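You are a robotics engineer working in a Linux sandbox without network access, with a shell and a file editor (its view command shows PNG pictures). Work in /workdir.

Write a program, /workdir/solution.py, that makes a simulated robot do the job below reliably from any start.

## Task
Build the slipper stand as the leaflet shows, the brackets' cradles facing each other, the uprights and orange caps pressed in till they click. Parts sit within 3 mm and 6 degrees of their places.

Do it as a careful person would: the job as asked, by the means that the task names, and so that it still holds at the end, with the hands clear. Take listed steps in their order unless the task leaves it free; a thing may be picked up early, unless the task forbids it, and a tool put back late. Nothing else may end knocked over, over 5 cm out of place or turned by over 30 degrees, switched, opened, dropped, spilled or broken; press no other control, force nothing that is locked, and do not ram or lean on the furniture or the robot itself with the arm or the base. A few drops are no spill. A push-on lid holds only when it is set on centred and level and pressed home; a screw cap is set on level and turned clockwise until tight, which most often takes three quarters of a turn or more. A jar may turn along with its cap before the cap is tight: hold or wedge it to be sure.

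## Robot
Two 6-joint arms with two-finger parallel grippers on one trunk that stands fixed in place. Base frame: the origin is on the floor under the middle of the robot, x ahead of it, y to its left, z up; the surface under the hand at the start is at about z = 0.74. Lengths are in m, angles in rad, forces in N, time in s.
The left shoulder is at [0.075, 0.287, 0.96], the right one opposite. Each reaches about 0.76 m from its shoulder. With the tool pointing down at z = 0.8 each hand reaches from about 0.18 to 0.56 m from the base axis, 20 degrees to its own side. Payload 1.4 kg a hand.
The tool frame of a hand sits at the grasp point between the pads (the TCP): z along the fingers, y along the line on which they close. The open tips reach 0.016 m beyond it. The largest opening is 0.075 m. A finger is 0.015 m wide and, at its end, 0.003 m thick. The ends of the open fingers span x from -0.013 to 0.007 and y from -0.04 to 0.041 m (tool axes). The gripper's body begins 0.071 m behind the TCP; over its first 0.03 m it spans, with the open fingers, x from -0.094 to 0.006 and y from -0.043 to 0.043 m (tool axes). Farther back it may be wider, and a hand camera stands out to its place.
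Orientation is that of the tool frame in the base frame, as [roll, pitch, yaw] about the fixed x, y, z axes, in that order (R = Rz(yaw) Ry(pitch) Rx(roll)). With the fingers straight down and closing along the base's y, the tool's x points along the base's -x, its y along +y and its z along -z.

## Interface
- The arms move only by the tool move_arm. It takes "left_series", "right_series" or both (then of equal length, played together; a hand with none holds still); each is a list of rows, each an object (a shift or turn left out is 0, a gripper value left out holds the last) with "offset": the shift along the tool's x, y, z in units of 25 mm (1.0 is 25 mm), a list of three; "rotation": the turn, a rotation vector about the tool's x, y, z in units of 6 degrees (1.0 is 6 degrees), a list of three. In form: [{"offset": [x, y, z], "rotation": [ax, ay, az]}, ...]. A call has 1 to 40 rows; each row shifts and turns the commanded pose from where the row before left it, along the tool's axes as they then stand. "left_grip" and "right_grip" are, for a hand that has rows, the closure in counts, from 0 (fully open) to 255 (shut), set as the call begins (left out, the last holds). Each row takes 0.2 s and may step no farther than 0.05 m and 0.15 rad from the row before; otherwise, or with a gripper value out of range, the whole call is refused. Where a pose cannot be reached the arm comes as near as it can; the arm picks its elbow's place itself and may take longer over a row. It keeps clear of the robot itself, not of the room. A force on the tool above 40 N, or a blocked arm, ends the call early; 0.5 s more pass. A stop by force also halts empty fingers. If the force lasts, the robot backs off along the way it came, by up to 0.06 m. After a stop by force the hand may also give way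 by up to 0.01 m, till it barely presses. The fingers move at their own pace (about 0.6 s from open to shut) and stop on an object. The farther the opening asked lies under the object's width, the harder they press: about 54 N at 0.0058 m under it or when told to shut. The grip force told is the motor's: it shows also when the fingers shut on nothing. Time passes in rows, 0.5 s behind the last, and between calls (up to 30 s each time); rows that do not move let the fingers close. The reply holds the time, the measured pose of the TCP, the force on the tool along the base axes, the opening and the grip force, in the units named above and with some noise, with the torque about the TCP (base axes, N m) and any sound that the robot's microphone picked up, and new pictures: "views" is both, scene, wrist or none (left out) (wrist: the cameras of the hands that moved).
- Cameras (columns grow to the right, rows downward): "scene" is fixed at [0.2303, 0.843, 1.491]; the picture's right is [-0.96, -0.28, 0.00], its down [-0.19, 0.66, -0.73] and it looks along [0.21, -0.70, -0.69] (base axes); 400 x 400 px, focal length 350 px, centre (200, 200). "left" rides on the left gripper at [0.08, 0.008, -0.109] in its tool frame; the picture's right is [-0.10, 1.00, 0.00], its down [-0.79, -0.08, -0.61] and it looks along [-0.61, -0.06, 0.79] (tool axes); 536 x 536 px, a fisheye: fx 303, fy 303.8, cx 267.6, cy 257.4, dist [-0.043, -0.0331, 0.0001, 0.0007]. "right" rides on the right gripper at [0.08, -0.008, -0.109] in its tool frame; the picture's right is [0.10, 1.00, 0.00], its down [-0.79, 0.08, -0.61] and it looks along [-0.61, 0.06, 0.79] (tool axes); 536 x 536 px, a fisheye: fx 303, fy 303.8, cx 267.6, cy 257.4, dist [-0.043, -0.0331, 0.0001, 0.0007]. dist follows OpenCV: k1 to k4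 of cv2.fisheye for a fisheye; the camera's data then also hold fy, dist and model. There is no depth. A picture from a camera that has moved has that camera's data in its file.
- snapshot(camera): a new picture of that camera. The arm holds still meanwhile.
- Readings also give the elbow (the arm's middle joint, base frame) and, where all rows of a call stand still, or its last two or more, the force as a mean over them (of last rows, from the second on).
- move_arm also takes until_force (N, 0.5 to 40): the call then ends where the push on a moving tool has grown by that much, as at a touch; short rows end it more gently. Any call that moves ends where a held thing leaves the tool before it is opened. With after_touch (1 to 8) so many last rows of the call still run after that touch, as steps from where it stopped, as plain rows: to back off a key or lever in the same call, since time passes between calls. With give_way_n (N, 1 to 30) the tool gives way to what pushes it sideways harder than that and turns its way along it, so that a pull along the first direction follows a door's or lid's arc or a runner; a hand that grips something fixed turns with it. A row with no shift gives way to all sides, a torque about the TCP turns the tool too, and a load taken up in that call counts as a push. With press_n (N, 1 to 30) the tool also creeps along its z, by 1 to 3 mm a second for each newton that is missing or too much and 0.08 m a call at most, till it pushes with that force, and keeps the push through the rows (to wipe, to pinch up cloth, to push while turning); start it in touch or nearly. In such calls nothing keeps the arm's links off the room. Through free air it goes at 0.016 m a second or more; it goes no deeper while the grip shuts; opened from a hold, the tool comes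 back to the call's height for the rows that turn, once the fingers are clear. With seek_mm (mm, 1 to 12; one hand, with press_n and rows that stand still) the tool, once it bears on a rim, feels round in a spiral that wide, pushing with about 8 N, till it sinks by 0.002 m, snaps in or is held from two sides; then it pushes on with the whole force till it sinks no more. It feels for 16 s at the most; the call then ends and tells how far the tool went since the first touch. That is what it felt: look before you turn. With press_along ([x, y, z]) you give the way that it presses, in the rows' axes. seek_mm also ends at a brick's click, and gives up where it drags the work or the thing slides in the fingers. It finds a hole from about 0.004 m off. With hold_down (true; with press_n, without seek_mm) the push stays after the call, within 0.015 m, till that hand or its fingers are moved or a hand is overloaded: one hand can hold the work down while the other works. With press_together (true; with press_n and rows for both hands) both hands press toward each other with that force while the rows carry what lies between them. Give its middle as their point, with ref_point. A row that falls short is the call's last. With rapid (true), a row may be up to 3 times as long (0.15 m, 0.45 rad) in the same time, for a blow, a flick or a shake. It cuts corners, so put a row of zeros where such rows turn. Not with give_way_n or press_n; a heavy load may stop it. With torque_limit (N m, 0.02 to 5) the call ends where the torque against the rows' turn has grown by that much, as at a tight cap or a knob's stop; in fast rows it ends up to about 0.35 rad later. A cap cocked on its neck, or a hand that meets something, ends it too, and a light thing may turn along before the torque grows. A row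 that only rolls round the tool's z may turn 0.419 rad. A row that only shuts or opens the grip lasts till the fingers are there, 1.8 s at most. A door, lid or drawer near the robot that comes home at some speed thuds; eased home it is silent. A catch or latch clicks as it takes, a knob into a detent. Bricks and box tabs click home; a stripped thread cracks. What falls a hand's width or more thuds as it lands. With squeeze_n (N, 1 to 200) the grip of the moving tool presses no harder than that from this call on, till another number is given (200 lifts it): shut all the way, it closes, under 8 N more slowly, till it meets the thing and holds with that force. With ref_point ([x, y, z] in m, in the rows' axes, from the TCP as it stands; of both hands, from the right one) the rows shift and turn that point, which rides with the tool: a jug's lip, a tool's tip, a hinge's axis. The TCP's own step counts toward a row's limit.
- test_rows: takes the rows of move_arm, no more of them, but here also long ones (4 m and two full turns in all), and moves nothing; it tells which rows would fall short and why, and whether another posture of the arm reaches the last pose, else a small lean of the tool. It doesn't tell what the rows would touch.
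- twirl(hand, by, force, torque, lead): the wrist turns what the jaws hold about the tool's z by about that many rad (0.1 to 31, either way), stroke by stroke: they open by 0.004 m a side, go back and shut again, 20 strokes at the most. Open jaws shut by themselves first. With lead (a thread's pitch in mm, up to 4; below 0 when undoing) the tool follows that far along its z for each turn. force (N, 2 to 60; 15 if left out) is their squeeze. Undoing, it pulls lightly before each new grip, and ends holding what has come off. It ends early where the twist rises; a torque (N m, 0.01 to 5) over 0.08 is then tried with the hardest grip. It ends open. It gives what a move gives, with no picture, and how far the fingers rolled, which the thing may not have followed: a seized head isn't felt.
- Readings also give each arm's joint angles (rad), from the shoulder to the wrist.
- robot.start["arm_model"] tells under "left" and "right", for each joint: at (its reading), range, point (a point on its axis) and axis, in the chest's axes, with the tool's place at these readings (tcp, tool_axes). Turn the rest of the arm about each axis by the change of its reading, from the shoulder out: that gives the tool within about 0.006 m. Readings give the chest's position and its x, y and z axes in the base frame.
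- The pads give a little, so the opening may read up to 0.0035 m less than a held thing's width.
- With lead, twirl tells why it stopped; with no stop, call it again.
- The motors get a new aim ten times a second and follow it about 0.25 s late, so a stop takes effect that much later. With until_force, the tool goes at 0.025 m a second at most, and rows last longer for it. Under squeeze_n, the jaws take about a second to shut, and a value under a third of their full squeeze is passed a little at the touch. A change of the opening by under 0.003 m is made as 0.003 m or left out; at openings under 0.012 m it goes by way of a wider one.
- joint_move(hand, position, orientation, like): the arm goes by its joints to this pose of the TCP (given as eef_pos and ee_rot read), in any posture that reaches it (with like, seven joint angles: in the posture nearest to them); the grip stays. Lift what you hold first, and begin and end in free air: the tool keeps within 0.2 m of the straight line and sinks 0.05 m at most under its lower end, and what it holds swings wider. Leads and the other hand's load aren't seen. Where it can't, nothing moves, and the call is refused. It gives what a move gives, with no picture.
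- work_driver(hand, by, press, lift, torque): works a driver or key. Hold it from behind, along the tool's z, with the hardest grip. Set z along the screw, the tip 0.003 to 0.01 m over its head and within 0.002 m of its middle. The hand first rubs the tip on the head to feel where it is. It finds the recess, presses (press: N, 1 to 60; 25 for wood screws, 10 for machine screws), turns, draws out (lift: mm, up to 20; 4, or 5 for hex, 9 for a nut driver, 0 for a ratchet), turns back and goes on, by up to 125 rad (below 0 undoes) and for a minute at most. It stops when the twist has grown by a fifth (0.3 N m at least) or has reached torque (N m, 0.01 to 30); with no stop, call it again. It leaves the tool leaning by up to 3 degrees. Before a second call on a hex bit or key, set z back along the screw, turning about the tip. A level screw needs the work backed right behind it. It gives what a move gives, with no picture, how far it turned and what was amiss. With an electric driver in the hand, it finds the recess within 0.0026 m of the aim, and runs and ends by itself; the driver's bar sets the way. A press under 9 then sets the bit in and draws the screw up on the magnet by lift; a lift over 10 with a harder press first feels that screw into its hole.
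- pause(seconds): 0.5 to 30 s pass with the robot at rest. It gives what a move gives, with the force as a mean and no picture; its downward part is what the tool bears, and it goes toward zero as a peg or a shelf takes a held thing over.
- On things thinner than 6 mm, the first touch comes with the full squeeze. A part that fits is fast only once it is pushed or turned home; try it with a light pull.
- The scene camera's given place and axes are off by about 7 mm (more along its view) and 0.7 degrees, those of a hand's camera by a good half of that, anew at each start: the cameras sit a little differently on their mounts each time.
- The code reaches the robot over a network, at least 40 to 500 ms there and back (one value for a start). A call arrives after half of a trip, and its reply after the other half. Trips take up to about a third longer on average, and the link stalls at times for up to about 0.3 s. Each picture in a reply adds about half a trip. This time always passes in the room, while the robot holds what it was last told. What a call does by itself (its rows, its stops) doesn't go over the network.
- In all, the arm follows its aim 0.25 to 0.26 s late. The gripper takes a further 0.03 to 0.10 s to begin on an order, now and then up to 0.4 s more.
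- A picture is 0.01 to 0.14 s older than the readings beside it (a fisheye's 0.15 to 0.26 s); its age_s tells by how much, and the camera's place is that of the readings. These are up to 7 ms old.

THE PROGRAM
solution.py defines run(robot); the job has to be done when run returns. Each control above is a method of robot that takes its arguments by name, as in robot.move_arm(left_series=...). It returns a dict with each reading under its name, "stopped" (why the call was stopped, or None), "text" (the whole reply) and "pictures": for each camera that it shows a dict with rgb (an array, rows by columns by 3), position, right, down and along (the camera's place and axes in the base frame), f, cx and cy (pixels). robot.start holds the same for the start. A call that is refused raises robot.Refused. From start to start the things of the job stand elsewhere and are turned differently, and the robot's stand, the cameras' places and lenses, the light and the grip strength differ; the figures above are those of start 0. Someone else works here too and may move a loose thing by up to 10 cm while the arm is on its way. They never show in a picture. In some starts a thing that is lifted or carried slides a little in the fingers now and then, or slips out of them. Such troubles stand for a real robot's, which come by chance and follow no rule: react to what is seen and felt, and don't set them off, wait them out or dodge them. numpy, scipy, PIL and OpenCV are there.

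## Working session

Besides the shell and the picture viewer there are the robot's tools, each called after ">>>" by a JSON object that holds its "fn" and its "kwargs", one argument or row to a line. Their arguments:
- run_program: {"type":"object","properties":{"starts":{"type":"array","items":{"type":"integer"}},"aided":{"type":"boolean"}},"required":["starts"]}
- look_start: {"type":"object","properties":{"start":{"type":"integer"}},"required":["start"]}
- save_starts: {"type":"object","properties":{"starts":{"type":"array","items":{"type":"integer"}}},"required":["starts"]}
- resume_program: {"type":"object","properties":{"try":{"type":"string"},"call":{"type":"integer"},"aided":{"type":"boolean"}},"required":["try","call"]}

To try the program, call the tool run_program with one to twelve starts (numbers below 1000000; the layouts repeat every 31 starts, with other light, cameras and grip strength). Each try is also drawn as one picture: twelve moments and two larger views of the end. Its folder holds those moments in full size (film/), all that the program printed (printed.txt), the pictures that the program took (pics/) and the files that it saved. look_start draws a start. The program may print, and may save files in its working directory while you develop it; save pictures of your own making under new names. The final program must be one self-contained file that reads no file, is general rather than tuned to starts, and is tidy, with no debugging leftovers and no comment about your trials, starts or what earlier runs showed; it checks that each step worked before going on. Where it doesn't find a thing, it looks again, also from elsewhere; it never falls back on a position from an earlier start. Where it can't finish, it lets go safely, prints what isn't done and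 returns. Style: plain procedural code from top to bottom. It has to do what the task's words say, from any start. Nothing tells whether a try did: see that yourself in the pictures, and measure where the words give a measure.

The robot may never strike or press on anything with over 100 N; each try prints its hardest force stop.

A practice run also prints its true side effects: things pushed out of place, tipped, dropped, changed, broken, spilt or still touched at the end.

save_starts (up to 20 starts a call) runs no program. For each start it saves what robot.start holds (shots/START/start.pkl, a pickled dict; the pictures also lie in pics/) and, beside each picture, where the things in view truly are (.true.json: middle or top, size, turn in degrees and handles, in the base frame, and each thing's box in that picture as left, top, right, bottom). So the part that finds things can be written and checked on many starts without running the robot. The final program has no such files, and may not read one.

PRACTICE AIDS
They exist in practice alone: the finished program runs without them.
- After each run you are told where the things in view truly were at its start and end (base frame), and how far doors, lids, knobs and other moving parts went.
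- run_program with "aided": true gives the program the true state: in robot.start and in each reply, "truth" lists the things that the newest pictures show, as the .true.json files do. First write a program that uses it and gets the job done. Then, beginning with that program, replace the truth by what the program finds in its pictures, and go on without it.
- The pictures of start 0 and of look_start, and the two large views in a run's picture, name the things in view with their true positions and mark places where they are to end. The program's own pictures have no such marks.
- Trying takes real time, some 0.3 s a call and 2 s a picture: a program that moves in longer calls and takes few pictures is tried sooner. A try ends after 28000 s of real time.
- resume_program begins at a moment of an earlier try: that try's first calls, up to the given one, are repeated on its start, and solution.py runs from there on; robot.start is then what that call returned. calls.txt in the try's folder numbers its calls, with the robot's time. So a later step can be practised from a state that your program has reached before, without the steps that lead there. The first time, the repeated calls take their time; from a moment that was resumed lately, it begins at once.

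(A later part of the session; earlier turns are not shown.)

View /workdir/v/a.png

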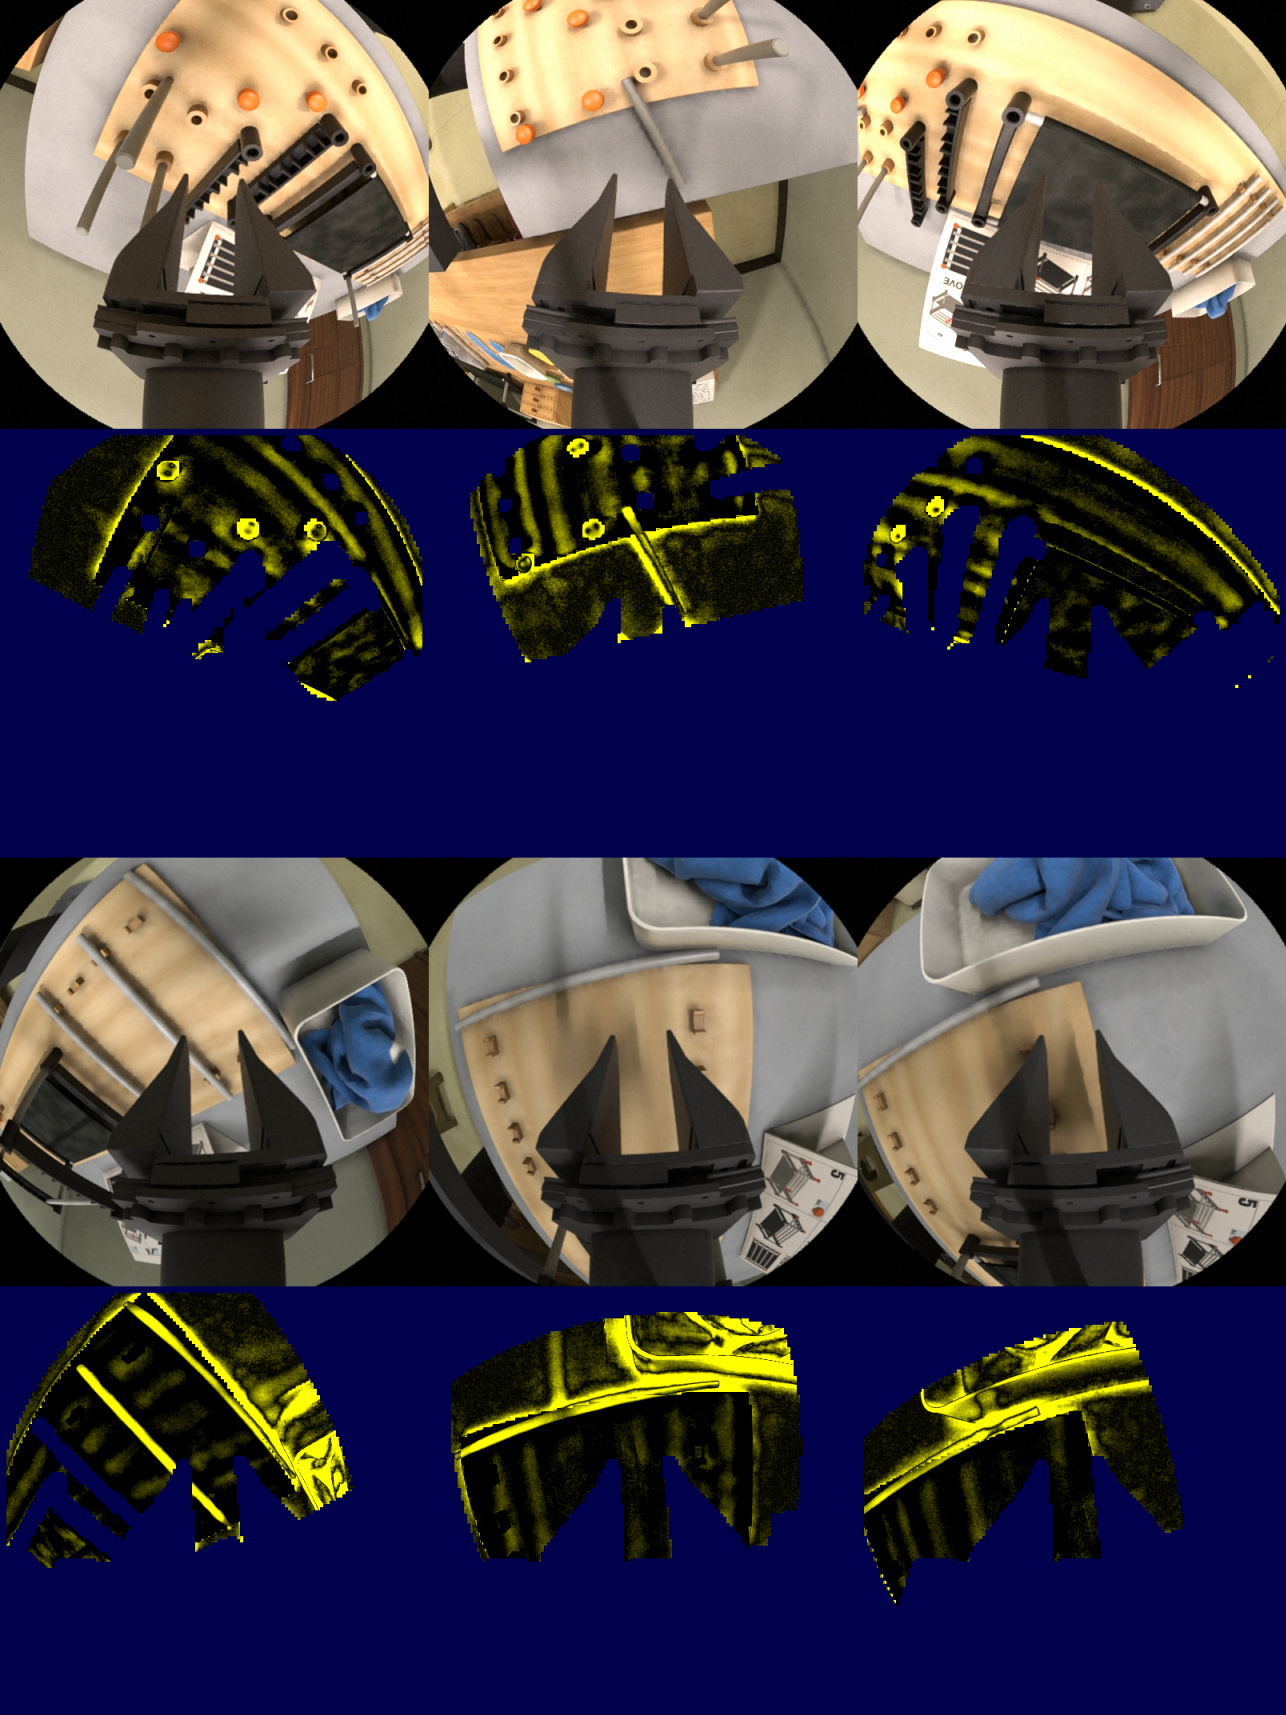

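```bash
cd /workdir && cat src/3_sight.py; cat dev/ident.py
```

```text
# ---------------------------------------------------------------- sight

def new_view(picture):
    axes = np.c_[picture['right'], picture['down'], picture['along']]
    return dict(rgb=picture['rgb'].astype(np.float32), dist=picture.get('dist'),
                focal=np.array([picture['f'], picture.get('fy', picture['f'])]),
                centre=np.array([picture['cx'], picture['cy']]), hand=[],
                level=np.percentile(tones(picture['rgb'][::8, ::8])[0], 80),
                camera=pose(picture['position'], Rotation.from_matrix(axes).as_rotvec()))


def bulge(view, angle):
    return 1 + np.polyval(np.r_[view['dist'][::-1], 0], np.minimum(angle, 1.25) ** 2)


def project(view, points):
    """Pixels of points in the camera's frame."""
    if view['dist'] is None:
        return view['centre'] + view['focal'] * points[..., :2] / np.maximum(points[..., 2:], 1e-3)
    off = norm(points[..., :2], axis=-1, keepdims=True) + 1e-12
    angle = np.arctan2(off, points[..., 2:])
    return view['centre'] + view['focal'] * points[..., :2] * angle * bulge(view, angle) / off


def rays(view, pixels):
    flat = (pixels - view['centre']) / view['focal']
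    angle = seen = norm(flat, axis=-1, keepdims=True)
    for _ in range(6):
        angle = seen / bulge(view, angle)
    return np.concatenate([np.sin(angle) * unit(flat), np.cos(angle)], -1)


def in_picture(view, pixels, margin=5):
    inside = ((pixels > margin) & (pixels < np.array(view['rgb'].shape[1::-1]) - 1 - margin)).all(-1)
    return inside & (norm(pixels - view['centre'], axis=-1) < 0.955 * view['focal'][0] - margin)


def sample(image, pixels):
    flat = pixels.reshape(-1, 2).astype(np.float32)
    padded = np.vstack([flat, np.zeros((4096 - len(flat) % 4096, 2), np.float32)]).reshape(-1, 4096, 2)
    values = cv2.remap(image, padded, None, cv2.INTER_LINEAR, borderMode=cv2.BORDER_REPLICATE)
    return values.reshape((-1,) + image.shape[2:])[:len(flat)].reshape(pixels.shape[:-1] + image.shape[2:])


def faces(s, T):
    """The stuff of a solid's faces."""
    return np.where((s['stuff'] == PLASTIC) & (s['planes'][:, :3] @ T[2, :3] > 0.45), LIT, s['stuff'])


def cast(bodies, eye, ways):
    """How far rays from the eye get, and the stuff and the number of the body that they meet."""
    depth, stuff, which = np.full(len(ways), 9.0), np.zeros(len(ways), int), np.full(len(ways), -1)
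    for k, (shape, T) in enumerate(bodies):
        origin, local = (eye - T[:3, 3]) @ T[:3, :3], ways @ T[:3, :3]
        for s in shape:
            to = s['middle'] - origin
            gap = to @ to - s['radius'] ** 2
            near = np.flatnonzero(local @ to > (np.sqrt(gap) if gap > 0 else -9))
            height = s['planes'][:, :3] @ origin + s['planes'][:, 3]
            front = height > 0
            if len(near) and front.any():
                closing = -local[near] @ s['planes'][:, :3].T
                enter = height[front] / np.maximum(closing[:, front], 1e-9)
                leave = (height[~front] / np.minimum(closing[:, ~front], -1e-9)).min(1, initial=9)
                face, enter = enter.argmax(1), enter.max(1)
                hit = (enter < leave) & (enter < depth[near])
                depth[near[hit]], stuff[near[hit]], which[near[hit]] = enter[hit], faces(s, T)[front][face[hit]], k
    return depth, stuff, which


def outline(shape, T, eye, spacing):
    """Rows of place, outward direction, stuff and steepness, spaced by an angle along the outlines as the eye sees them."""
    origin, rows = (eye - T[:3, 3]) @ T[:3, :3], [np.zeros((0, 8))]
    for s in shape:
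        seen = faces(s, T) * (s['planes'][:, :3] @ origin + s['planes'][:, 3] > 0)
        edges = s['edges'][seen[s['edges'][:, 2]] != seen[s['edges'][:, 3]]]
        if not s['outlined'] or not len(edges):
            continue
        a, b = s['corners'][edges[:, 0]] - origin, s['corners'][edges[:, 1]] - origin
        span = np.r_[0, np.cumsum(norm(unit(a) - unit(b), axis=1))]
        along = np.interp(np.arange(spacing / 2, span[-1], spacing), span, np.arange(len(span)))
        e, share = along.astype(int), along[:, None] % 1
        share = share * norm(a[e], axis=1)[:, None] / (
            share * norm(a[e], axis=1)[:, None] + (1 - share) * norm(b[e], axis=1)[:, None])
        out = unit(np.cross(a, b))
        out *= np.sign(out @ (origin - s['middle']))[:, None]
        rows.append(np.c_[carry(T, origin + a[e] + share * (b - a)[e]), out[e] @ T[:3, :3].T,
                          np.full(len(e), s['stuff']), np.abs(unit(b - a)[e] @ T[2, :3])])
    return np.vstack(rows)


def expected_edges(view, bodies, use):
    """The visible outline points of the bodies numbered in use at which the stuff changes."""
    eye, to_camera = view['camera'][:3, 3], inv(view['camera'])
    rows = [outline(*bodies[k], eye, 4 / view['focal'][0]) for k in use]
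    rows = np.c_[np.vstack(rows), np.repeat(use, [len(r) for r in rows])]
    rows = rows[in_picture(view, project(view, carry(to_camera, rows[:, :3])))]
    way = unit(rows[:, :3] - eye)
    probes = [unit(way + step / view['focal'][0] * rows[:, 3:6]) for step in (0.5, 3, -0.5, -2)]
    depth, stuff, which = (a.reshape(4, -1) for a in cast(bodies, eye, np.vstack(probes)))
    far, crease = norm(rows[:, :3] - eye, axis=1), (stuff >= PLASTIC).all(0)
    plain = np.minimum(stuff, PLASTIC)
    stuff = np.where(crease, np.where(stuff == LIT, PLASTIC, HOLE), plain)
    dim = np.isin(stuff[0], BLACK + (HOLE,)) & np.isin(stuff[2], BLACK) | (stuff[0] == HAND) & (stuff[2] != ORANGE)
    keep = ((depth[0] > far - 0.003) & (depth[2] > far - 0.012) & (which[2] == rows[:, 8]) & (plain[2] == rows[:, 6])
            & (stuff[0] == stuff[1]) & (stuff[2] == stuff[3]) & (stuff[0] != stuff[2]) & (crease | ~dim))
    keep, pixels = np.flatnonzero(keep), project(view, carry(to_camera, rows[:, :3]))
    keep = np.delete(keep, KDTree(pixels[keep]).query_pairs(2.2, output_type='ndarray')[:, 1])
    points, out, way, pixels = rows[keep, :3], rows[keep, 3:6], way[keep], pixels[keep]
    along, across = (project(view, carry(to_camera, points + 1e-5 * d)) - pixels for d in (np.cross(way, out), out))
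    normal = unit(along[:, ::-1] * (1, -1))
    gain = (across * normal).sum(1)[:, None] / 1e-5
    return dict(points=points, pixels=pixels, normal=normal * np.sign(gain), slope=out * np.abs(gain),
                body=which[2, keep], inner=stuff[2, keep], outer=stuff[0, keep], steep=rows[keep, 7] > 0.7, crease=crease[keep])


def tones(rgb):
    """Log brightness, warmth (wood) and redness (the caps)."""
    total = rgb.sum(-1) + 40
    return np.log(total), (rgb[..., 0] - rgb[..., 2]) / total, (rgb[..., 0] - rgb[..., 1]) / total


def find_edges(view, edges, reach):
    """For each expected point the outward offset in pixels of an edge of the right kind, its weight, how much
    brighter its outside is, and how surely there had to be one: nothing dark shows against a dark ground, upright
    metal is dull, lying metal as white as the leaflet, and creases depend on the light."""
    steps = np.arange(-reach - 3, reach + 3.01, 0.5)
    lines = edges['pixels'][:, None] + steps[:, None] * edges['normal'][:, None]
    beside = edges['normal'][:, None, ::-1] * (1, -1)
    colour = sum(sample(view['rgb'], lines + k * beside) for k in (-1, 0, 1)) / 3
    sides = edges['inner'][:, None], edges['outer'][:, None]
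    orange, hole, dark, wood, metal = ([np.isin(s, kinds) for s in sides]
                                       for kinds in (ORANGE, HOLE, BLACK, (WOOD, PEG), METAL))
    total = colour.sum(2, keepdims=True) + 40
    tint = colour / total * total.mean(1, keepdims=True) * 2 + 0.13 * total
    signal = np.where((metal[0] & wood[1])[..., None], tint, colour)
    rise = norm(signal[:, 4:] + signal[:, 3:-1] - signal[:, 1:-3] - signal[:, :-4], axis=2)[:, 3:-3] / 3
    inside, outside, steps = tones(colour[:, :-10]), tones(colour[:, 10:]), steps[5:-5]
    light, warm, red = (b - a for a, b in zip(inside, outside))
    on_wood = np.maximum(warm / 0.06, np.minimum(light / 0.5, outside[1] / 0.08) * metal[0])
    dull = metal[0] & dark[1] & edges['steep'][:, None]
    kind = np.select(orange + hole + [dull] + dark + [wood[0] & wood[1]] + wood,
                     [-red / 0.08, red / 0.08, light / 0.4, -light / 0.4, np.maximum(-light / 0.6, light / 1.2),
                      light / 0.6, -light / 0.6, 1.5 * np.abs(light), -warm / 0.06, on_wood], np.abs(light) / 0.4)
    weight = np.clip(kind, 0, 1) * np.minimum(1, rise / (0.01 * np.exp(np.maximum(inside[0], outside[0])) + 2))
    peak = np.zeros(rise.shape, bool)
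    peak[:, 1:-1] = (rise[:, 1:-1] >= rise[:, :-2]) & (rise[:, 1:-1] > rise[:, 2:])
    strongest = (rise * (weight > 0.3)).max(1, keepdims=True) + 1e-6
    score = weight * peak * np.sqrt(np.minimum(rise / strongest, 1)) * np.exp(-0.5 * (steps / reach) ** 2)
    row, k = np.arange(len(score)), np.clip(score.argmax(1), 1, len(steps) - 2)
    curve = np.minimum(rise[row, k - 1] - 2 * rise[row, k] + rise[row, k + 1], -1e-6)
    offset = steps[k] + 0.25 * np.clip((rise[row, k - 1] - rise[row, k + 1]) / curve, -1, 1)
    dusky = np.isin(edges['outer'], (TABLE, UNKNOWN)) & (outside[0][:, len(steps) // 2 + 2] < view['level'] - 0.9)
    faint = dark[0][:, 0] & dusky | dull[:, 0] | metal[0][:, 0] & (edges['outer'] == UNKNOWN)
    due = np.where(edges['crease'], 0.5, ~faint)
    return offset, weight[row, k] * (score[row, k] > 0.25), np.tanh(light[row, k]), due


def shifted(pivot, six):
    return pivot @ twist(six) @ inv(pivot)


def fit(views, bodies, use, groups, reaches):
    """Moves groups of bodies till the outlines of the bodies in use lie on the pictures' edges.

    A group is its members' numbers, a pivot and the covariance of a twist about that; later groups ride on
    earlier ones. Bright areas may look larger than they are, and bare metal thicker or thinner. Returns the
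    twists, the first one's new covariance, and for each body how many outline points were expected and found."""
    size = 6 * len(groups)
    shift = np.zeros(size + len(groups) + 1)
    prior = block_diag(*[inv(doubt) for _, _, doubt in groups], np.eye(len(groups)) / 0.0003 ** 2, 4)
    for reach in reaches:
        moved, twists, rows = list(bodies), shift[:size].reshape(-1, 6), []
        for (members, pivot, _), six in list(zip(groups, twists))[::-1]:
            moved = [(s, shifted(pivot, six) @ T if k in members else T) for k, (s, T) in enumerate(moved)]
        for view in views:
            edges = expected_edges(view, moved + view['hand'], use)
            rows.append((edges['points'], edges['slope'], edges['body'], edges['inner'], *find_edges(view, edges, reach)))
        points, slopes, body, stuff, offset, weight, glare, due = (np.concatenate(column) for column in zip(*rows))
        columns, swells = [], []
        for (members, pivot, _), six in zip(groups, twists):
            slope = slopes @ pivot[:3, :3] * np.isin(body, members)[:, None]
            columns += [slope, np.cross(carry(inv(pivot), points) - six[:3], slope)]
            swells.append(norm(slope, axis=1) * (stuff == METAL))
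        J = np.column_stack(columns + swells + [glare])
        wanted = offset + J[:, :size] @ shift[:size]
        for width in reach / np.array([1, 2, 3, 4, 4]):
            w = 0.25 * weight / (1 + ((wanted - J @ shift) / max(width, 0.7)) ** 2) ** 2
            information = J.T @ (w[:, None] * J) + prior
            shift = np.linalg.solve(information, J.T @ (w * wanted))
    found = (np.abs(wanted - J @ shift) < 1) & (weight > 0)
    return (shift[:size].reshape(-1, 6), inv(information)[:6, :6],
            np.bincount(body, np.maximum(due, found), len(bodies)), np.bincount(body, found, len(bodies)))


def spread(*sigmas):
    """A covariance from three or one sigmas for the place in mm, and three or one for the turn in degrees."""
    return np.diag(np.r_[np.broadcast_to(sigmas[0], 3) / 1000, np.broadcast_to(sigmas[1], 3) * DEG] ** 2)


def likeness(view, hidden):
    """Pictures of how dark and how wooden each pixel looks, weighted by, and with, a third that is 0 where hidden."""
    light, warm, _ = tones(view['rgb'])
    level = np.exp(light - np.percentile(light[~hidden], 80))
    dark, wood = np.clip((0.55 - level) / 0.25, 0, 1), np.clip(warm / 0.1, 0, 1) * np.clip((level - 0.3) / 0.25, 0, 1)
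    return (np.dstack([dark, wood, np.ones_like(dark)]) * ~hidden[..., None]).astype(np.float32)


def agreement(image, pixels, stuff):
    """For each set of pixels, the correlation of a likeness picture with the stuff expected there."""
    values = sample(image, pixels)
    weight = values[..., 2:] * ((pixels > 0) & (pixels < image.shape[0] - 1)).all(-1, keepdims=True)
    total = weight.sum(1, keepdims=True) + 1e-6
    seen = values[..., :2] / np.maximum(values[..., 2:], 1e-3)
    wanted = np.c_[np.isin(stuff, BLACK), np.isin(stuff, (WOOD, PEG, ORANGE))]
    a, b = (v - (v * weight).sum(1, keepdims=True) / total for v in (seen, wanted))
    return ((a * b * weight).sum(1) / np.sqrt((a * a * weight).sum(1) * (b * b * weight).sum(1) + 25)).mean(1)




DEBUG = []
def six_(T): return np.r_[T[:3, 3] * 1000, T[:3, 2] * 10, T[:3, 1] * 10].round().astype(int).tolist()
_identify0, _tried0, _seen0 = identify, tried, []
def tried(part, T, pivot, doubt, views, reaches):
    r = _tried0(part, T, pivot, doubt, views, reaches)
    if reaches == (4, 3, 2.5): _seen0.append((six_(r[1]), round(float(r[0]), 1)))
    return r
def identify(part, line, views):
    _seen0.clear(); r = _identify0(part, line, views)
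    DEBUG.append(sorted(_seen0, key=lambda r: -r[1]) or [(six_(line), 0)])
    return r
```

```bash
cd /workdir && wc -l src/*.py && cat dev/mk.sh && cat src/1_base.py src/2_shapes.py
```

```text
   61 src/1_base.py
  120 src/2_shapes.py
  219 src/3_sight.py
  259 src/4_arm.py
  222 src/5_look.py
  354 src/6_plan.py
  185 src/7_search.py
  362 src/8_handle.py
 1782 total
#!/bin/bash
# usage: mk.sh [extra dev files] -> solution.py and build/sol.py; with no extras solution.py is the final program
cd /workdir
cat src/*.py dev/ident.py > build/sol.py
if [ $# = 0 ]; then cat src/*.py > solution.py; else cat build/sol.py "$@" > solution.py; fi
python -m py_compile solution.py && wc -l solution.py
"""Builds the slipper stand in the leaflet's order: uprights, brackets, rods, caps.

Places are given in the frame of the work board: the origin is the middle of its top, x points away
from the robot and z up. Poses are 4 x 4 matrices. Each hand fits the outlines of the known shapes to
its pictures, which tells it where it truly is and where the parts are.
"""
import cv2
import numpy as np
from numpy.linalg import inv, norm
from scipy.linalg import block_diag
from scipy.spatial import ConvexHull, KDTree
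from scipy.spatial.transform import Rotation

DEG = np.pi / 180
X, Y, Z = np.eye(3)
ARMS = {}
PARTS = []
RANDOM = np.random.default_rng(0)


# ---------------------------------------------------------------- poses

def pose(place=(0, 0, 0), turn=(0, 0, 0)):
    """Poses from places and rotation vectors."""
    place, turn = np.broadcast_arrays(np.asarray(place, float), np.asarray(turn, float))
    T = np.zeros(place.shape[:-1] + (4, 4))
    T[..., :3, :3] = Rotation.from_rotvec(turn.reshape(-1, 3).copy()).as_matrix().reshape(place.shape + (3,))
    T[..., :3, 3] = place
    T[..., 3, 3] = 1
    return T


def spin(axis, angle):
    return pose(turn=np.multiply.outer(angle, axis))


def twist(six):
    return pose(six[..., :3], six[..., 3:])


def untwist(T):
    turn = Rotation.from_matrix(T[..., :3, :3].reshape(-1, 3, 3)).as_rotvec()
    return np.concatenate([T[..., :3, 3], turn.reshape(T.shape[:-2] + (3,))], -1)


def carry(T, points):
    return np.asarray(points) @ np.swapaxes(T[..., :3, :3], -1, -2) + T[..., None, :3, 3]


def unit(v):
    return v / (norm(v, axis=-1, keepdims=True) + 1e-12)


def first(row):
    return row[0]


def grid(*ranges):
    return np.stack(np.meshgrid(*ranges, indexing='ij'), -1).reshape(-1, len(ranges))


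# ---------------------------------------------------------------- shapes

# What things are made of. The brackets' plastic is LIT where it faces up.
UNKNOWN, DARK, WOOD, TABLE, METAL, ORANGE, PEG, HAND, CLOTH, HOLE, PLASTIC, LIT = range(12)
BLACK = (DARK, HAND, CLOTH, PLASTIC, LIT)
STAND_X, HALF_DEPTH, HALF_WIDTH = 0.03, 0.095, 0.15
SOCKET_TOP, CLOTH_TOP, TABLE_TOP = 0.0465, 0.0363, -0.012
CRADLES = np.array([0.063, 0.021, -0.021, -0.063])
HOLDERS = grid([0.035, 0.115], [-0.345, -0.405])
CUPS = grid([-0.125], [-0.225, -0.285, -0.345, -0.405])
FORKS = 0.221 + 0.055 * np.arange(4)


def solid(corners, stuff, outlined=True):
    """A convex body: its corners, its face planes and its edges with the two faces that meet there."""
    corners = np.asarray(corners, float)
    hull = ConvexHull(corners)
    planes, face = np.unique(np.round(hull.equations, 6) + 0.0, axis=0, return_inverse=True)
    face = face.ravel()
    edges = [(tri[k - 1], tri[k - 2], face[i], face[beside[k]])
             for i, (tri, beside) in enumerate(zip(hull.simplices, hull.neighbors))
             for k in range(3) if face[i] < face[beside[k]]]
    middle = (corners.min(0) + corners.max(0)) / 2
    return dict(corners=corners, planes=planes, edges=np.array(edges), middle=middle,
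                radius=norm(corners - middle, axis=1).max(), stuff=stuff, outlined=outlined)


def box(xs, ys, zs, stuff, outlined=True):
    return solid(grid(xs, ys, zs), stuff, outlined)


def lathe(profile, stuff, at=np.eye(4), sides=16):
    """A body of revolution about z, from (radius, z) pairs."""
    angle = np.arange(sides) * 2 * np.pi / sides
    ring = np.c_[np.cos(angle), np.sin(angle), 0 * angle] * (1 + (np.pi / sides) ** 2 / 6)
    return solid(carry(at, np.vstack([r * ring + z * Z for r, z in profile])), stuff)


def cylinder(radius, z0, z1, stuff, at=np.eye(4)):
    return lathe([(radius, z0), (radius, z1)], stuff, at)


def hollow(radius, bore, z0, z1, stuff, x, y):
    """An upright sleeve with the mouth of its bore on top."""
    at = pose((x, y, 0))
    return [cylinder(radius, z0, z1, stuff, at), cylinder(bore, z1 - 0.002, z1 + 0.00002, HOLE, at)]


def board_shape():
    """The board, the table, the parts' holders and the leaflet."""
    shape = [box((-0.1695, 0.1695), (-0.44, 0.44), (TABLE_TOP, 0), WOOD),
             box((-0.21, 0.25), (-0.58, 0.54), (-0.04, TABLE_TOP), TABLE, False)]
    for x, y in HOLDERS:
        shape += hollow(0.0116, 0.0062, 0, 0.0195, PEG, x, y)
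    for x, y in CUPS:
        shape += hollow(0.0086, 0.0057, 0, 0.011, PEG, x, y)
    shape += [box((x - 0.004, x + 0.004), (y + d - 0.002, y + d + 0.002), (0, 0.018), PEG, False)
              for x, y, d in grid((-0.1, 0.1), FORKS, (-0.0085, 0.0085))]
    leaflet = [(x, y, z) for x, z in ((0.21, TABLE_TOP), (0.34, 0.26), (0.45, TABLE_TOP)) for y in (-0.2, 0.3)]
    return shape + [solid(leaflet, UNKNOWN, False)]


def bottom_shape():
    """The origin lies in the middle, on the board."""
    shape = [box((-HALF_DEPTH, HALF_DEPTH), (-0.12, 0.12), (0.034, CLOTH_TOP), CLOTH, False)]
    for side in (-1, 1):
        along, y = pose((side * HALF_DEPTH, 0, 0.0325), X * np.pi / 2), side * HALF_WIDTH
        shape += [cylinder(0.0059, -0.139, 0.139, METAL, along), cylinder(0.007, -0.12, 0.12, CLOTH, along),
                  box((-0.085, 0.085), (y - 0.0076, y + 0.0076), (0.022, 0.039), DARK)]
        for end in (-1, 1):
            shape += hollow(0.0117, 0.0071, 0, SOCKET_TOP, DARK, end * HALF_DEPTH, y)
    return shape


def bracket_shape():
    """Long along x, the cradles open toward -y, the origin in the middle of the underside."""
    shape = [box((-0.085, 0.085), (0.0039, 0.0088), (0.004, 0.0308), PLASTIC),
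             box((-0.084, 0.084), (-0.0124, 0.0088), (0.004, 0.0148), PLASTIC)]
    wall = (0.0065, 0.0148), (0.0065, 0.0289), (0.0079, 0.031), (0.0104, 0.031), (0.0104, 0.0148)
    shape += [solid([(x + side * d, y, z) for d, z in wall for y in (-0.0128, 0.0039)], PLASTIC)
              for x, side in grid(CRADLES, (-1, 1))]
    for end in (-1, 1):
        shape += hollow(0.0117, 0.0072, 0, 0.0403, PLASTIC, end * HALF_DEPTH, 0)
    return shape


# A finger's cross-sections: z, x from and to, inner and outer face.
FINGER = np.array([(0.0143, -0.0057, 0.0065, 0, 0.0027), (-0.012, -0.0285, 0.0064, 0.0007, 0.0075),
                   (-0.0507, -0.059, 0.0072, 0.0029, 0.0227), (-0.064, -0.067, 0.0072, 0.0029, 0.0229)])
TOE = np.array([0.0055, 0, 0.0143])


def finger_shape(side):
    rings = [[(x1, side * inner, z), (x1, side * outer, z), (x0, side * inner, z), (x0, side * min(outer, 0.006), z)]
             for z, x0, x1, inner, outer in FINGER]
    return [solid(rings[0] + rings[1], HAND), solid(rings[1] + rings[2] + rings[3], HAND)]


BOARD = board_shape()
FINGERS = {side: finger_shape(side) for side in (-1, 1)}
PALM = [box((-0.094, 0.012), (-0.062, 0.062), (-0.3, -0.06), HAND, False)]
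SHAPES = {'bottom': bottom_shape(),
          'tube': [cylinder(0.0065, -0.052, 0.075, METAL), cylinder(0.0056, -0.075, -0.051, METAL)],
          'rod': [cylinder(0.0059, -0.153, 0.153, METAL)],
          'bracket': bracket_shape(),
          'cap': [lathe([(0.0117, -0.0047), (0.0117, 0.0057), (0.008, 0.008)], ORANGE, sides=20),
                  cylinder(0.005, -0.0155, -0.004, ORANGE)]}
# The point of a part that goes into its seat first, how deep it goes, and the ways in which the part can rest.
TIPS = {'tube': -0.075 * Z, 'bracket': 0 * Z, 'rod': -0.153 * Z, 'cap': -0.0155 * Z}
ENDS = {'tube': np.outer((-0.075, 0.02), Z), 'bracket': np.outer((-HALF_DEPTH, HALF_DEPTH), X),
        'rod': np.outer((-0.153, 0.153), Z), 'cap': np.outer((-0.0155, 0.008), Z)}
HALF_LENGTHS = {'tube': 0.075, 'bracket': 0.107, 'rod': 0.153, 'cap': 0.008}
DEPTHS = {'tube': 0.0205, 'bracket': 0.0202, 'rod': 0.0153, 'cap': 0.0108}
BRACKET_Z = SOCKET_TOP - DEPTHS['tube'] + 0.15 - DEPTHS['bracket']
RESTS = {kind: [pose(height * Z, axis * angle * DEG) for height, angle in rests] for kind, axis, rests in (
    ('tube', Y, [(0.0065, 90), (0.075, 0)]), ('rod', Y, [(0.006, 90)]),
    ('bracket', X, [(0, 0), (0.0117, -90), (0.0126, 90), (0.0405, 180)]),
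    ('cap', Y, [(0.0155, 0), (0.0117, 90), (0.008, 180), (0.0126, 55)]))}
```

```bash
cd /workdir && cat src/7_search.py
```

```text
# ---------------------------------------------------------------- searching

LEAST_SCORE = {'cap': 6, 'bracket': 25, 'rod': 20, 'tube': 12}


def evidence(view, kind):
    """A picture of how much each pixel looks like a part of this kind that is not accounted for, weighted by,
    and with, a second that is 0 where the view can't tell."""
    camera, pixels = view['camera'], grid(np.arange(1.5, 536, 4), np.arange(1.5, 536, 4))[:, ::-1]
    bodies = known_bodies() + view['hand']
    stuff = cast(bodies, camera[:3, 3], rays(view, pixels) @ camera[:3, :3].T)[1]
    stuff = (stuff * in_picture(view, pixels)).reshape(134, 134).astype(np.uint8).repeat(4, 0).repeat(4, 1)
    around = cv2.medianBlur(view['rgb'].astype(np.uint8), 51).astype(np.float32)
    light, warm, red = np.subtract(tones(view['rgb']), tones(around))
    alike = {'cap': (ORANGE,), 'bracket': BLACK + (HOLE, METAL)}.get(kind, (METAL, DARK, HOLE, PLASTIC, LIT))
    hidden = cv2.dilate(np.isin(stuff, alike + (UNKNOWN, HAND)).astype(np.uint8), np.ones((9, 9), np.uint8)) > 0
    if kind == 'cap':
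        value = red / 0.1 - 0.3
    elif kind == 'bracket':
        closed = cv2.morphologyEx(cv2.blur(tones(view['rgb'])[0], (3, 3)), cv2.MORPH_CLOSE, np.ones((101, 101)))
        value = (closed - tones(view['rgb'])[0] - 0.3) / 0.3
    else:
        value = np.select([np.isin(stuff, (WOOD, PEG)), stuff == CLOTH], [-warm / 0.07, light / 0.6], np.abs(light) / 0.2)
    return (np.dstack([np.clip(value, 0, 1), np.ones_like(value)]) * ~hidden[..., None]).astype(np.float32)


def lines(tries):
    """Poses whose x axes are lines, from rows of place, heading and slope."""
    return pose(tries[..., :3], tries[..., 3:4] * Z) @ spin(Y, tries[..., 4])


def support(kind, views, images, tries):
    """How well the views bear out a part along each of the lines: it is seen all along, and not past its ends."""
    half = HALF_LENGTHS[kind]
    points = np.outer(np.r_[np.linspace(-half, half, 13) * 0.85, -half - 0.012, half + 0.012], X)
    total = 0
    for view, image in zip(views, images):
        total = total + sample(image, project(view, carry(inv(view['camera']) @ lines(tries), points)))
    seen = (total[..., 0] + 0.05) / (total[..., 1] + 0.3)
    return seen[:, :-2].mean(1) - 0.12 * seen[:, -2:].sum(1) - 0.1 * tries[:, 4] ** 2 - 10 * (tries[:, 2] - 0.015) ** 2


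def candidates(kind, views):
    """The lines along which a part of this kind most likely lies."""
    images, seeds = [evidence(view, kind) for view in views], []
    for view, image in zip(views, images):
        likely = np.argwhere(cv2.blur(image[..., 0], (5, 5)) > 0.5)[:, ::-1]
        if len(likely):
            eye, ways = view['camera'][:3, 3], rays(view, RANDOM.choice(likely, 2000)) @ view['camera'][:3, :3].T
            seeds += [eye + ways * (RANDOM.uniform(-0.005, 0.045, (2000, 1)) - eye[2]) / np.minimum(ways[:, 2:], -0.1)]
    if not seeds:
        return []
    tries = np.vstack(seeds)
    tries = np.c_[tries, RANDOM.uniform(0, np.pi, len(tries)), np.zeros(len(tries))]
    tries[:, :3] += lines(tries)[:, :3, 0] * RANDOM.uniform(-0.7, 0.7, (len(tries), 1)) * HALF_LENGTHS[kind]
    images = [cv2.GaussianBlur(image, (0, 0), 5) for image in images]
    scores, found = support(kind, views, images, tries), []
    while len(found) < 4 and scores.max() > 0.25:
        best = tries[scores.argmax()]
        scatter = np.diag([0.008, 0.008, 0.008, 0.06, 0.08 * (kind != 'cap')]) ** 2
        for _ in range(10):
            near = RANDOM.multivariate_normal(best, scatter, 150)
            elite = near[np.argsort(support(kind, views, images, near))[-25:]]
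            best, scatter = elite.mean(0), 0.4 * scatter + np.cov(elite.T)
        found.append(lines(best))
        for T in (found[-1], lines(tries[scores.argmax()])):
            scores[(np.abs(carry(inv(T), tries[:, :3])) < (HALF_LENGTHS[kind] + 0.01, 0.02, 1)).all(1)] = 0
    return found


def ways_to_lie(kind, line):
    """The poses that a part may have along a line, each with the covariance of its error."""
    if kind != 'cap':
        middle = pose((0, 0, -0.019 * (kind == 'bracket')))
        rests = RESTS[kind][:1 if kind == 'tube' else 4]
        return [(line @ spin(Z, yaw) @ pose(turn=untwist(rest)[3:]) @ middle, spread((8, 5, 4), (5, 2, 2)))
                for rest in rests for yaw in (0, np.pi)[:1 if kind == 'rod' else 2]]
    depth, stuff, _ = cast(known_bodies(), line[:3, 3] + 0.01 * Z, -Z[None])
    ground = pose(line[:3, 3] + (0.01 - depth[0]) * Z)
    if stuff[0] == HOLE:
        return [(ground @ pose(0.0085 * Z), spread((3, 3, 2), 0.5))]
    return [(ground @ spin(Z, yaw) @ rest, spread((3, 3, 0.5), (0.5, 0.5, 15 * rest[0, 2] + 0.01)))
            for rest in RESTS[kind] for yaw in np.arange(8 if rest[0, 2] > 0.1 else 1) * np.pi / 4]


def identify(part, line, views):
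    """The score and the pose of a part near a line that fits the views best. Upside down counts as less likely."""
    def scored(T, doubt, reaches):
        score, T, _ = tried(part, T, pivot, doubt, views, reaches)
        return score * (0.6 if kind == 'bracket' and T[2, 2] < -0.7 else 1), T

    views = [v for v in views if in_picture(v, project(v, carry(inv(v['camera']), line[None, :3, 3]))[0], -40)]
    kind = part['kind']
    pivot, results = pose(line[:3, 3]) if kind == 'cap' else line, [(0, line, spread(1, 1))]
    for T, doubt in ways_to_lie(kind, line) if views else ():
        best = scored(T, doubt, (8, 4, 3) if kind == 'cap' else (16, 11, 7, 4))
        for six in RANDOM.multivariate_normal(np.zeros(6), 0.5 * doubt, 0 if kind == 'cap' else 5):
            best = max(best, scored(shifted(pivot, six) @ best[1], doubt, (5, 3)), key=first)
        results.append((*best, doubt))
    results = [scored(T, doubt, (4, 3, 2.5)) if score > 0 else (0, T) for score, T, doubt in sorted(results, key=first)[-4:]]
    return max(results, key=first)


def line_of(kind, T):
    """The line along which a part in this pose lies."""
    middle, long = carry(T, [0.019 * Z * (kind == 'bracket')])[0], unit((T @ inv(RESTS[kind][0]))[:3, 0])
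    return lines(np.r_[middle, np.arctan2(long[1], long[0]), -np.arcsin(long[2])])


def view_of(point, distance, variety=0):
    """A picture of a point, as a list of one or none, by the hand that is better placed for it."""
    for farther, more in ((0, 0), (0, 2), (0.09, 2)):
        ways = [(*viewpoint(arm, point, distance + farther, variety + more), arm)
                for arm in ARMS.values() if arm['held'] is None]
        cost, T, arm = min(ways, key=lambda way: way[0] + 0.5 * way[2]['parked'])
        if np.isfinite(cost) and travel(arm, T, 0.03):
            view = look(arm)
            if view['sure']:
                return [view]
    return []


def lose(part):
    part.update(last=place_of(part)[:3, 3] * (1, 1, 0), ghost=part['pose'] if part['arm'] is None else None, pose=None,
                arm=None, done=False, rides=False, firm=False, searches=0, losses=part['losses'] + 1)


def empty_places(kind):
    """The places in the stand, and the tubes' holders, in which no known part is."""
    places = [seat_pose(seat) for seat in final_seats(kind)] + [pose((x, y, 0.075)) for x, y in HOLDERS if kind == 'tube']
    taken = np.array([p['pose'][:3, 3] for p in PARTS if p['pose'] is not None])
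    return [T for T in places if norm(taken - T[:3, 3], axis=1).min() > 0.02]


def pick_out(views):
    """Finds what it can of the lost parts in the views."""
    for kind in LEAST_SCORE:
        lost = [p for p in PARTS if p['kind'] == kind and p['pose'] is None]
        for part in lost:
            results = []
            for line in candidates(kind, views) + [line_of(kind, T) for T in empty_places(kind)]:
                results.append(identify(part, line, views))
                if results[-1][0] > 3 * LEAST_SCORE[kind]:
                    break
            score, T = max(results, key=first, default=(0, None))
            if score < LEAST_SCORE[kind] * (np.clip(part['losses'] / 2, 1, 2) if part['searches'] < 2 else 1):
                break
            part.update(pose=T, ghost=None, fresh=False)


def search(part):
    """Looks for a lost part: round where it last was, then all over the board and the table."""
    last, views = np.clip(part['last'], (-0.1, -0.4, 0), (0.1, 0.38, 0)), []
    part['searches'] += 1
    points = grid((-0.08, 0.09), np.linspace(-0.42, 0.38, 6), [0])
    for point in [last + 0.05 * Y, last - 0.05 * Y, *points[np.argsort(norm(points - last, axis=1))]]:
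        views += view_of(point, 0.28, 1)
        if len(views) > 1:
            pick_out(sorted(views, key=lambda view: norm(view['camera'][:2, 3] - point[:2]))[:3])
        if part['pose'] is not None:
            return True
    part['ghost'] = None
    return False


def inspect(part):
    """Makes sure from near by how a part lies. One that stands upright is seen from two sides."""
    kind = part['kind']
    line = line_of(kind, part['pose'])
    reach = 0.5 * HALF_LENGTHS[kind] * line[:3, 0] + 0.02 * RANDOM.normal(size=3) * (1, 1, 0)
    middle = line[:3, 3]
    if abs(line[2, 0]) > 0.7:
        middle, reach = middle - 0.07 * X, 0.06 * Y
    views = [v for side in (-1, 1) for v in view_of(middle + side * reach, 0.17 if kind == 'cap' else 0.22, 1.5)]
    if not views:
        return
    score, T, _ = tried(part, part['pose'], *leeway(part), views, (7, 5, 3, 2.5))
    part['pose'], line = None, line_of(kind, part['pose'])
    score, found = max((score * (1.5 if part['rides'] else 1), T), identify(part, line, views), key=first)
    part.update(pose=found if score > LEAST_SCORE[kind] else T, fresh=True, firm=False)
    if score <= LEAST_SCORE[kind]:
        lose(part)
        pick_out(views)
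```

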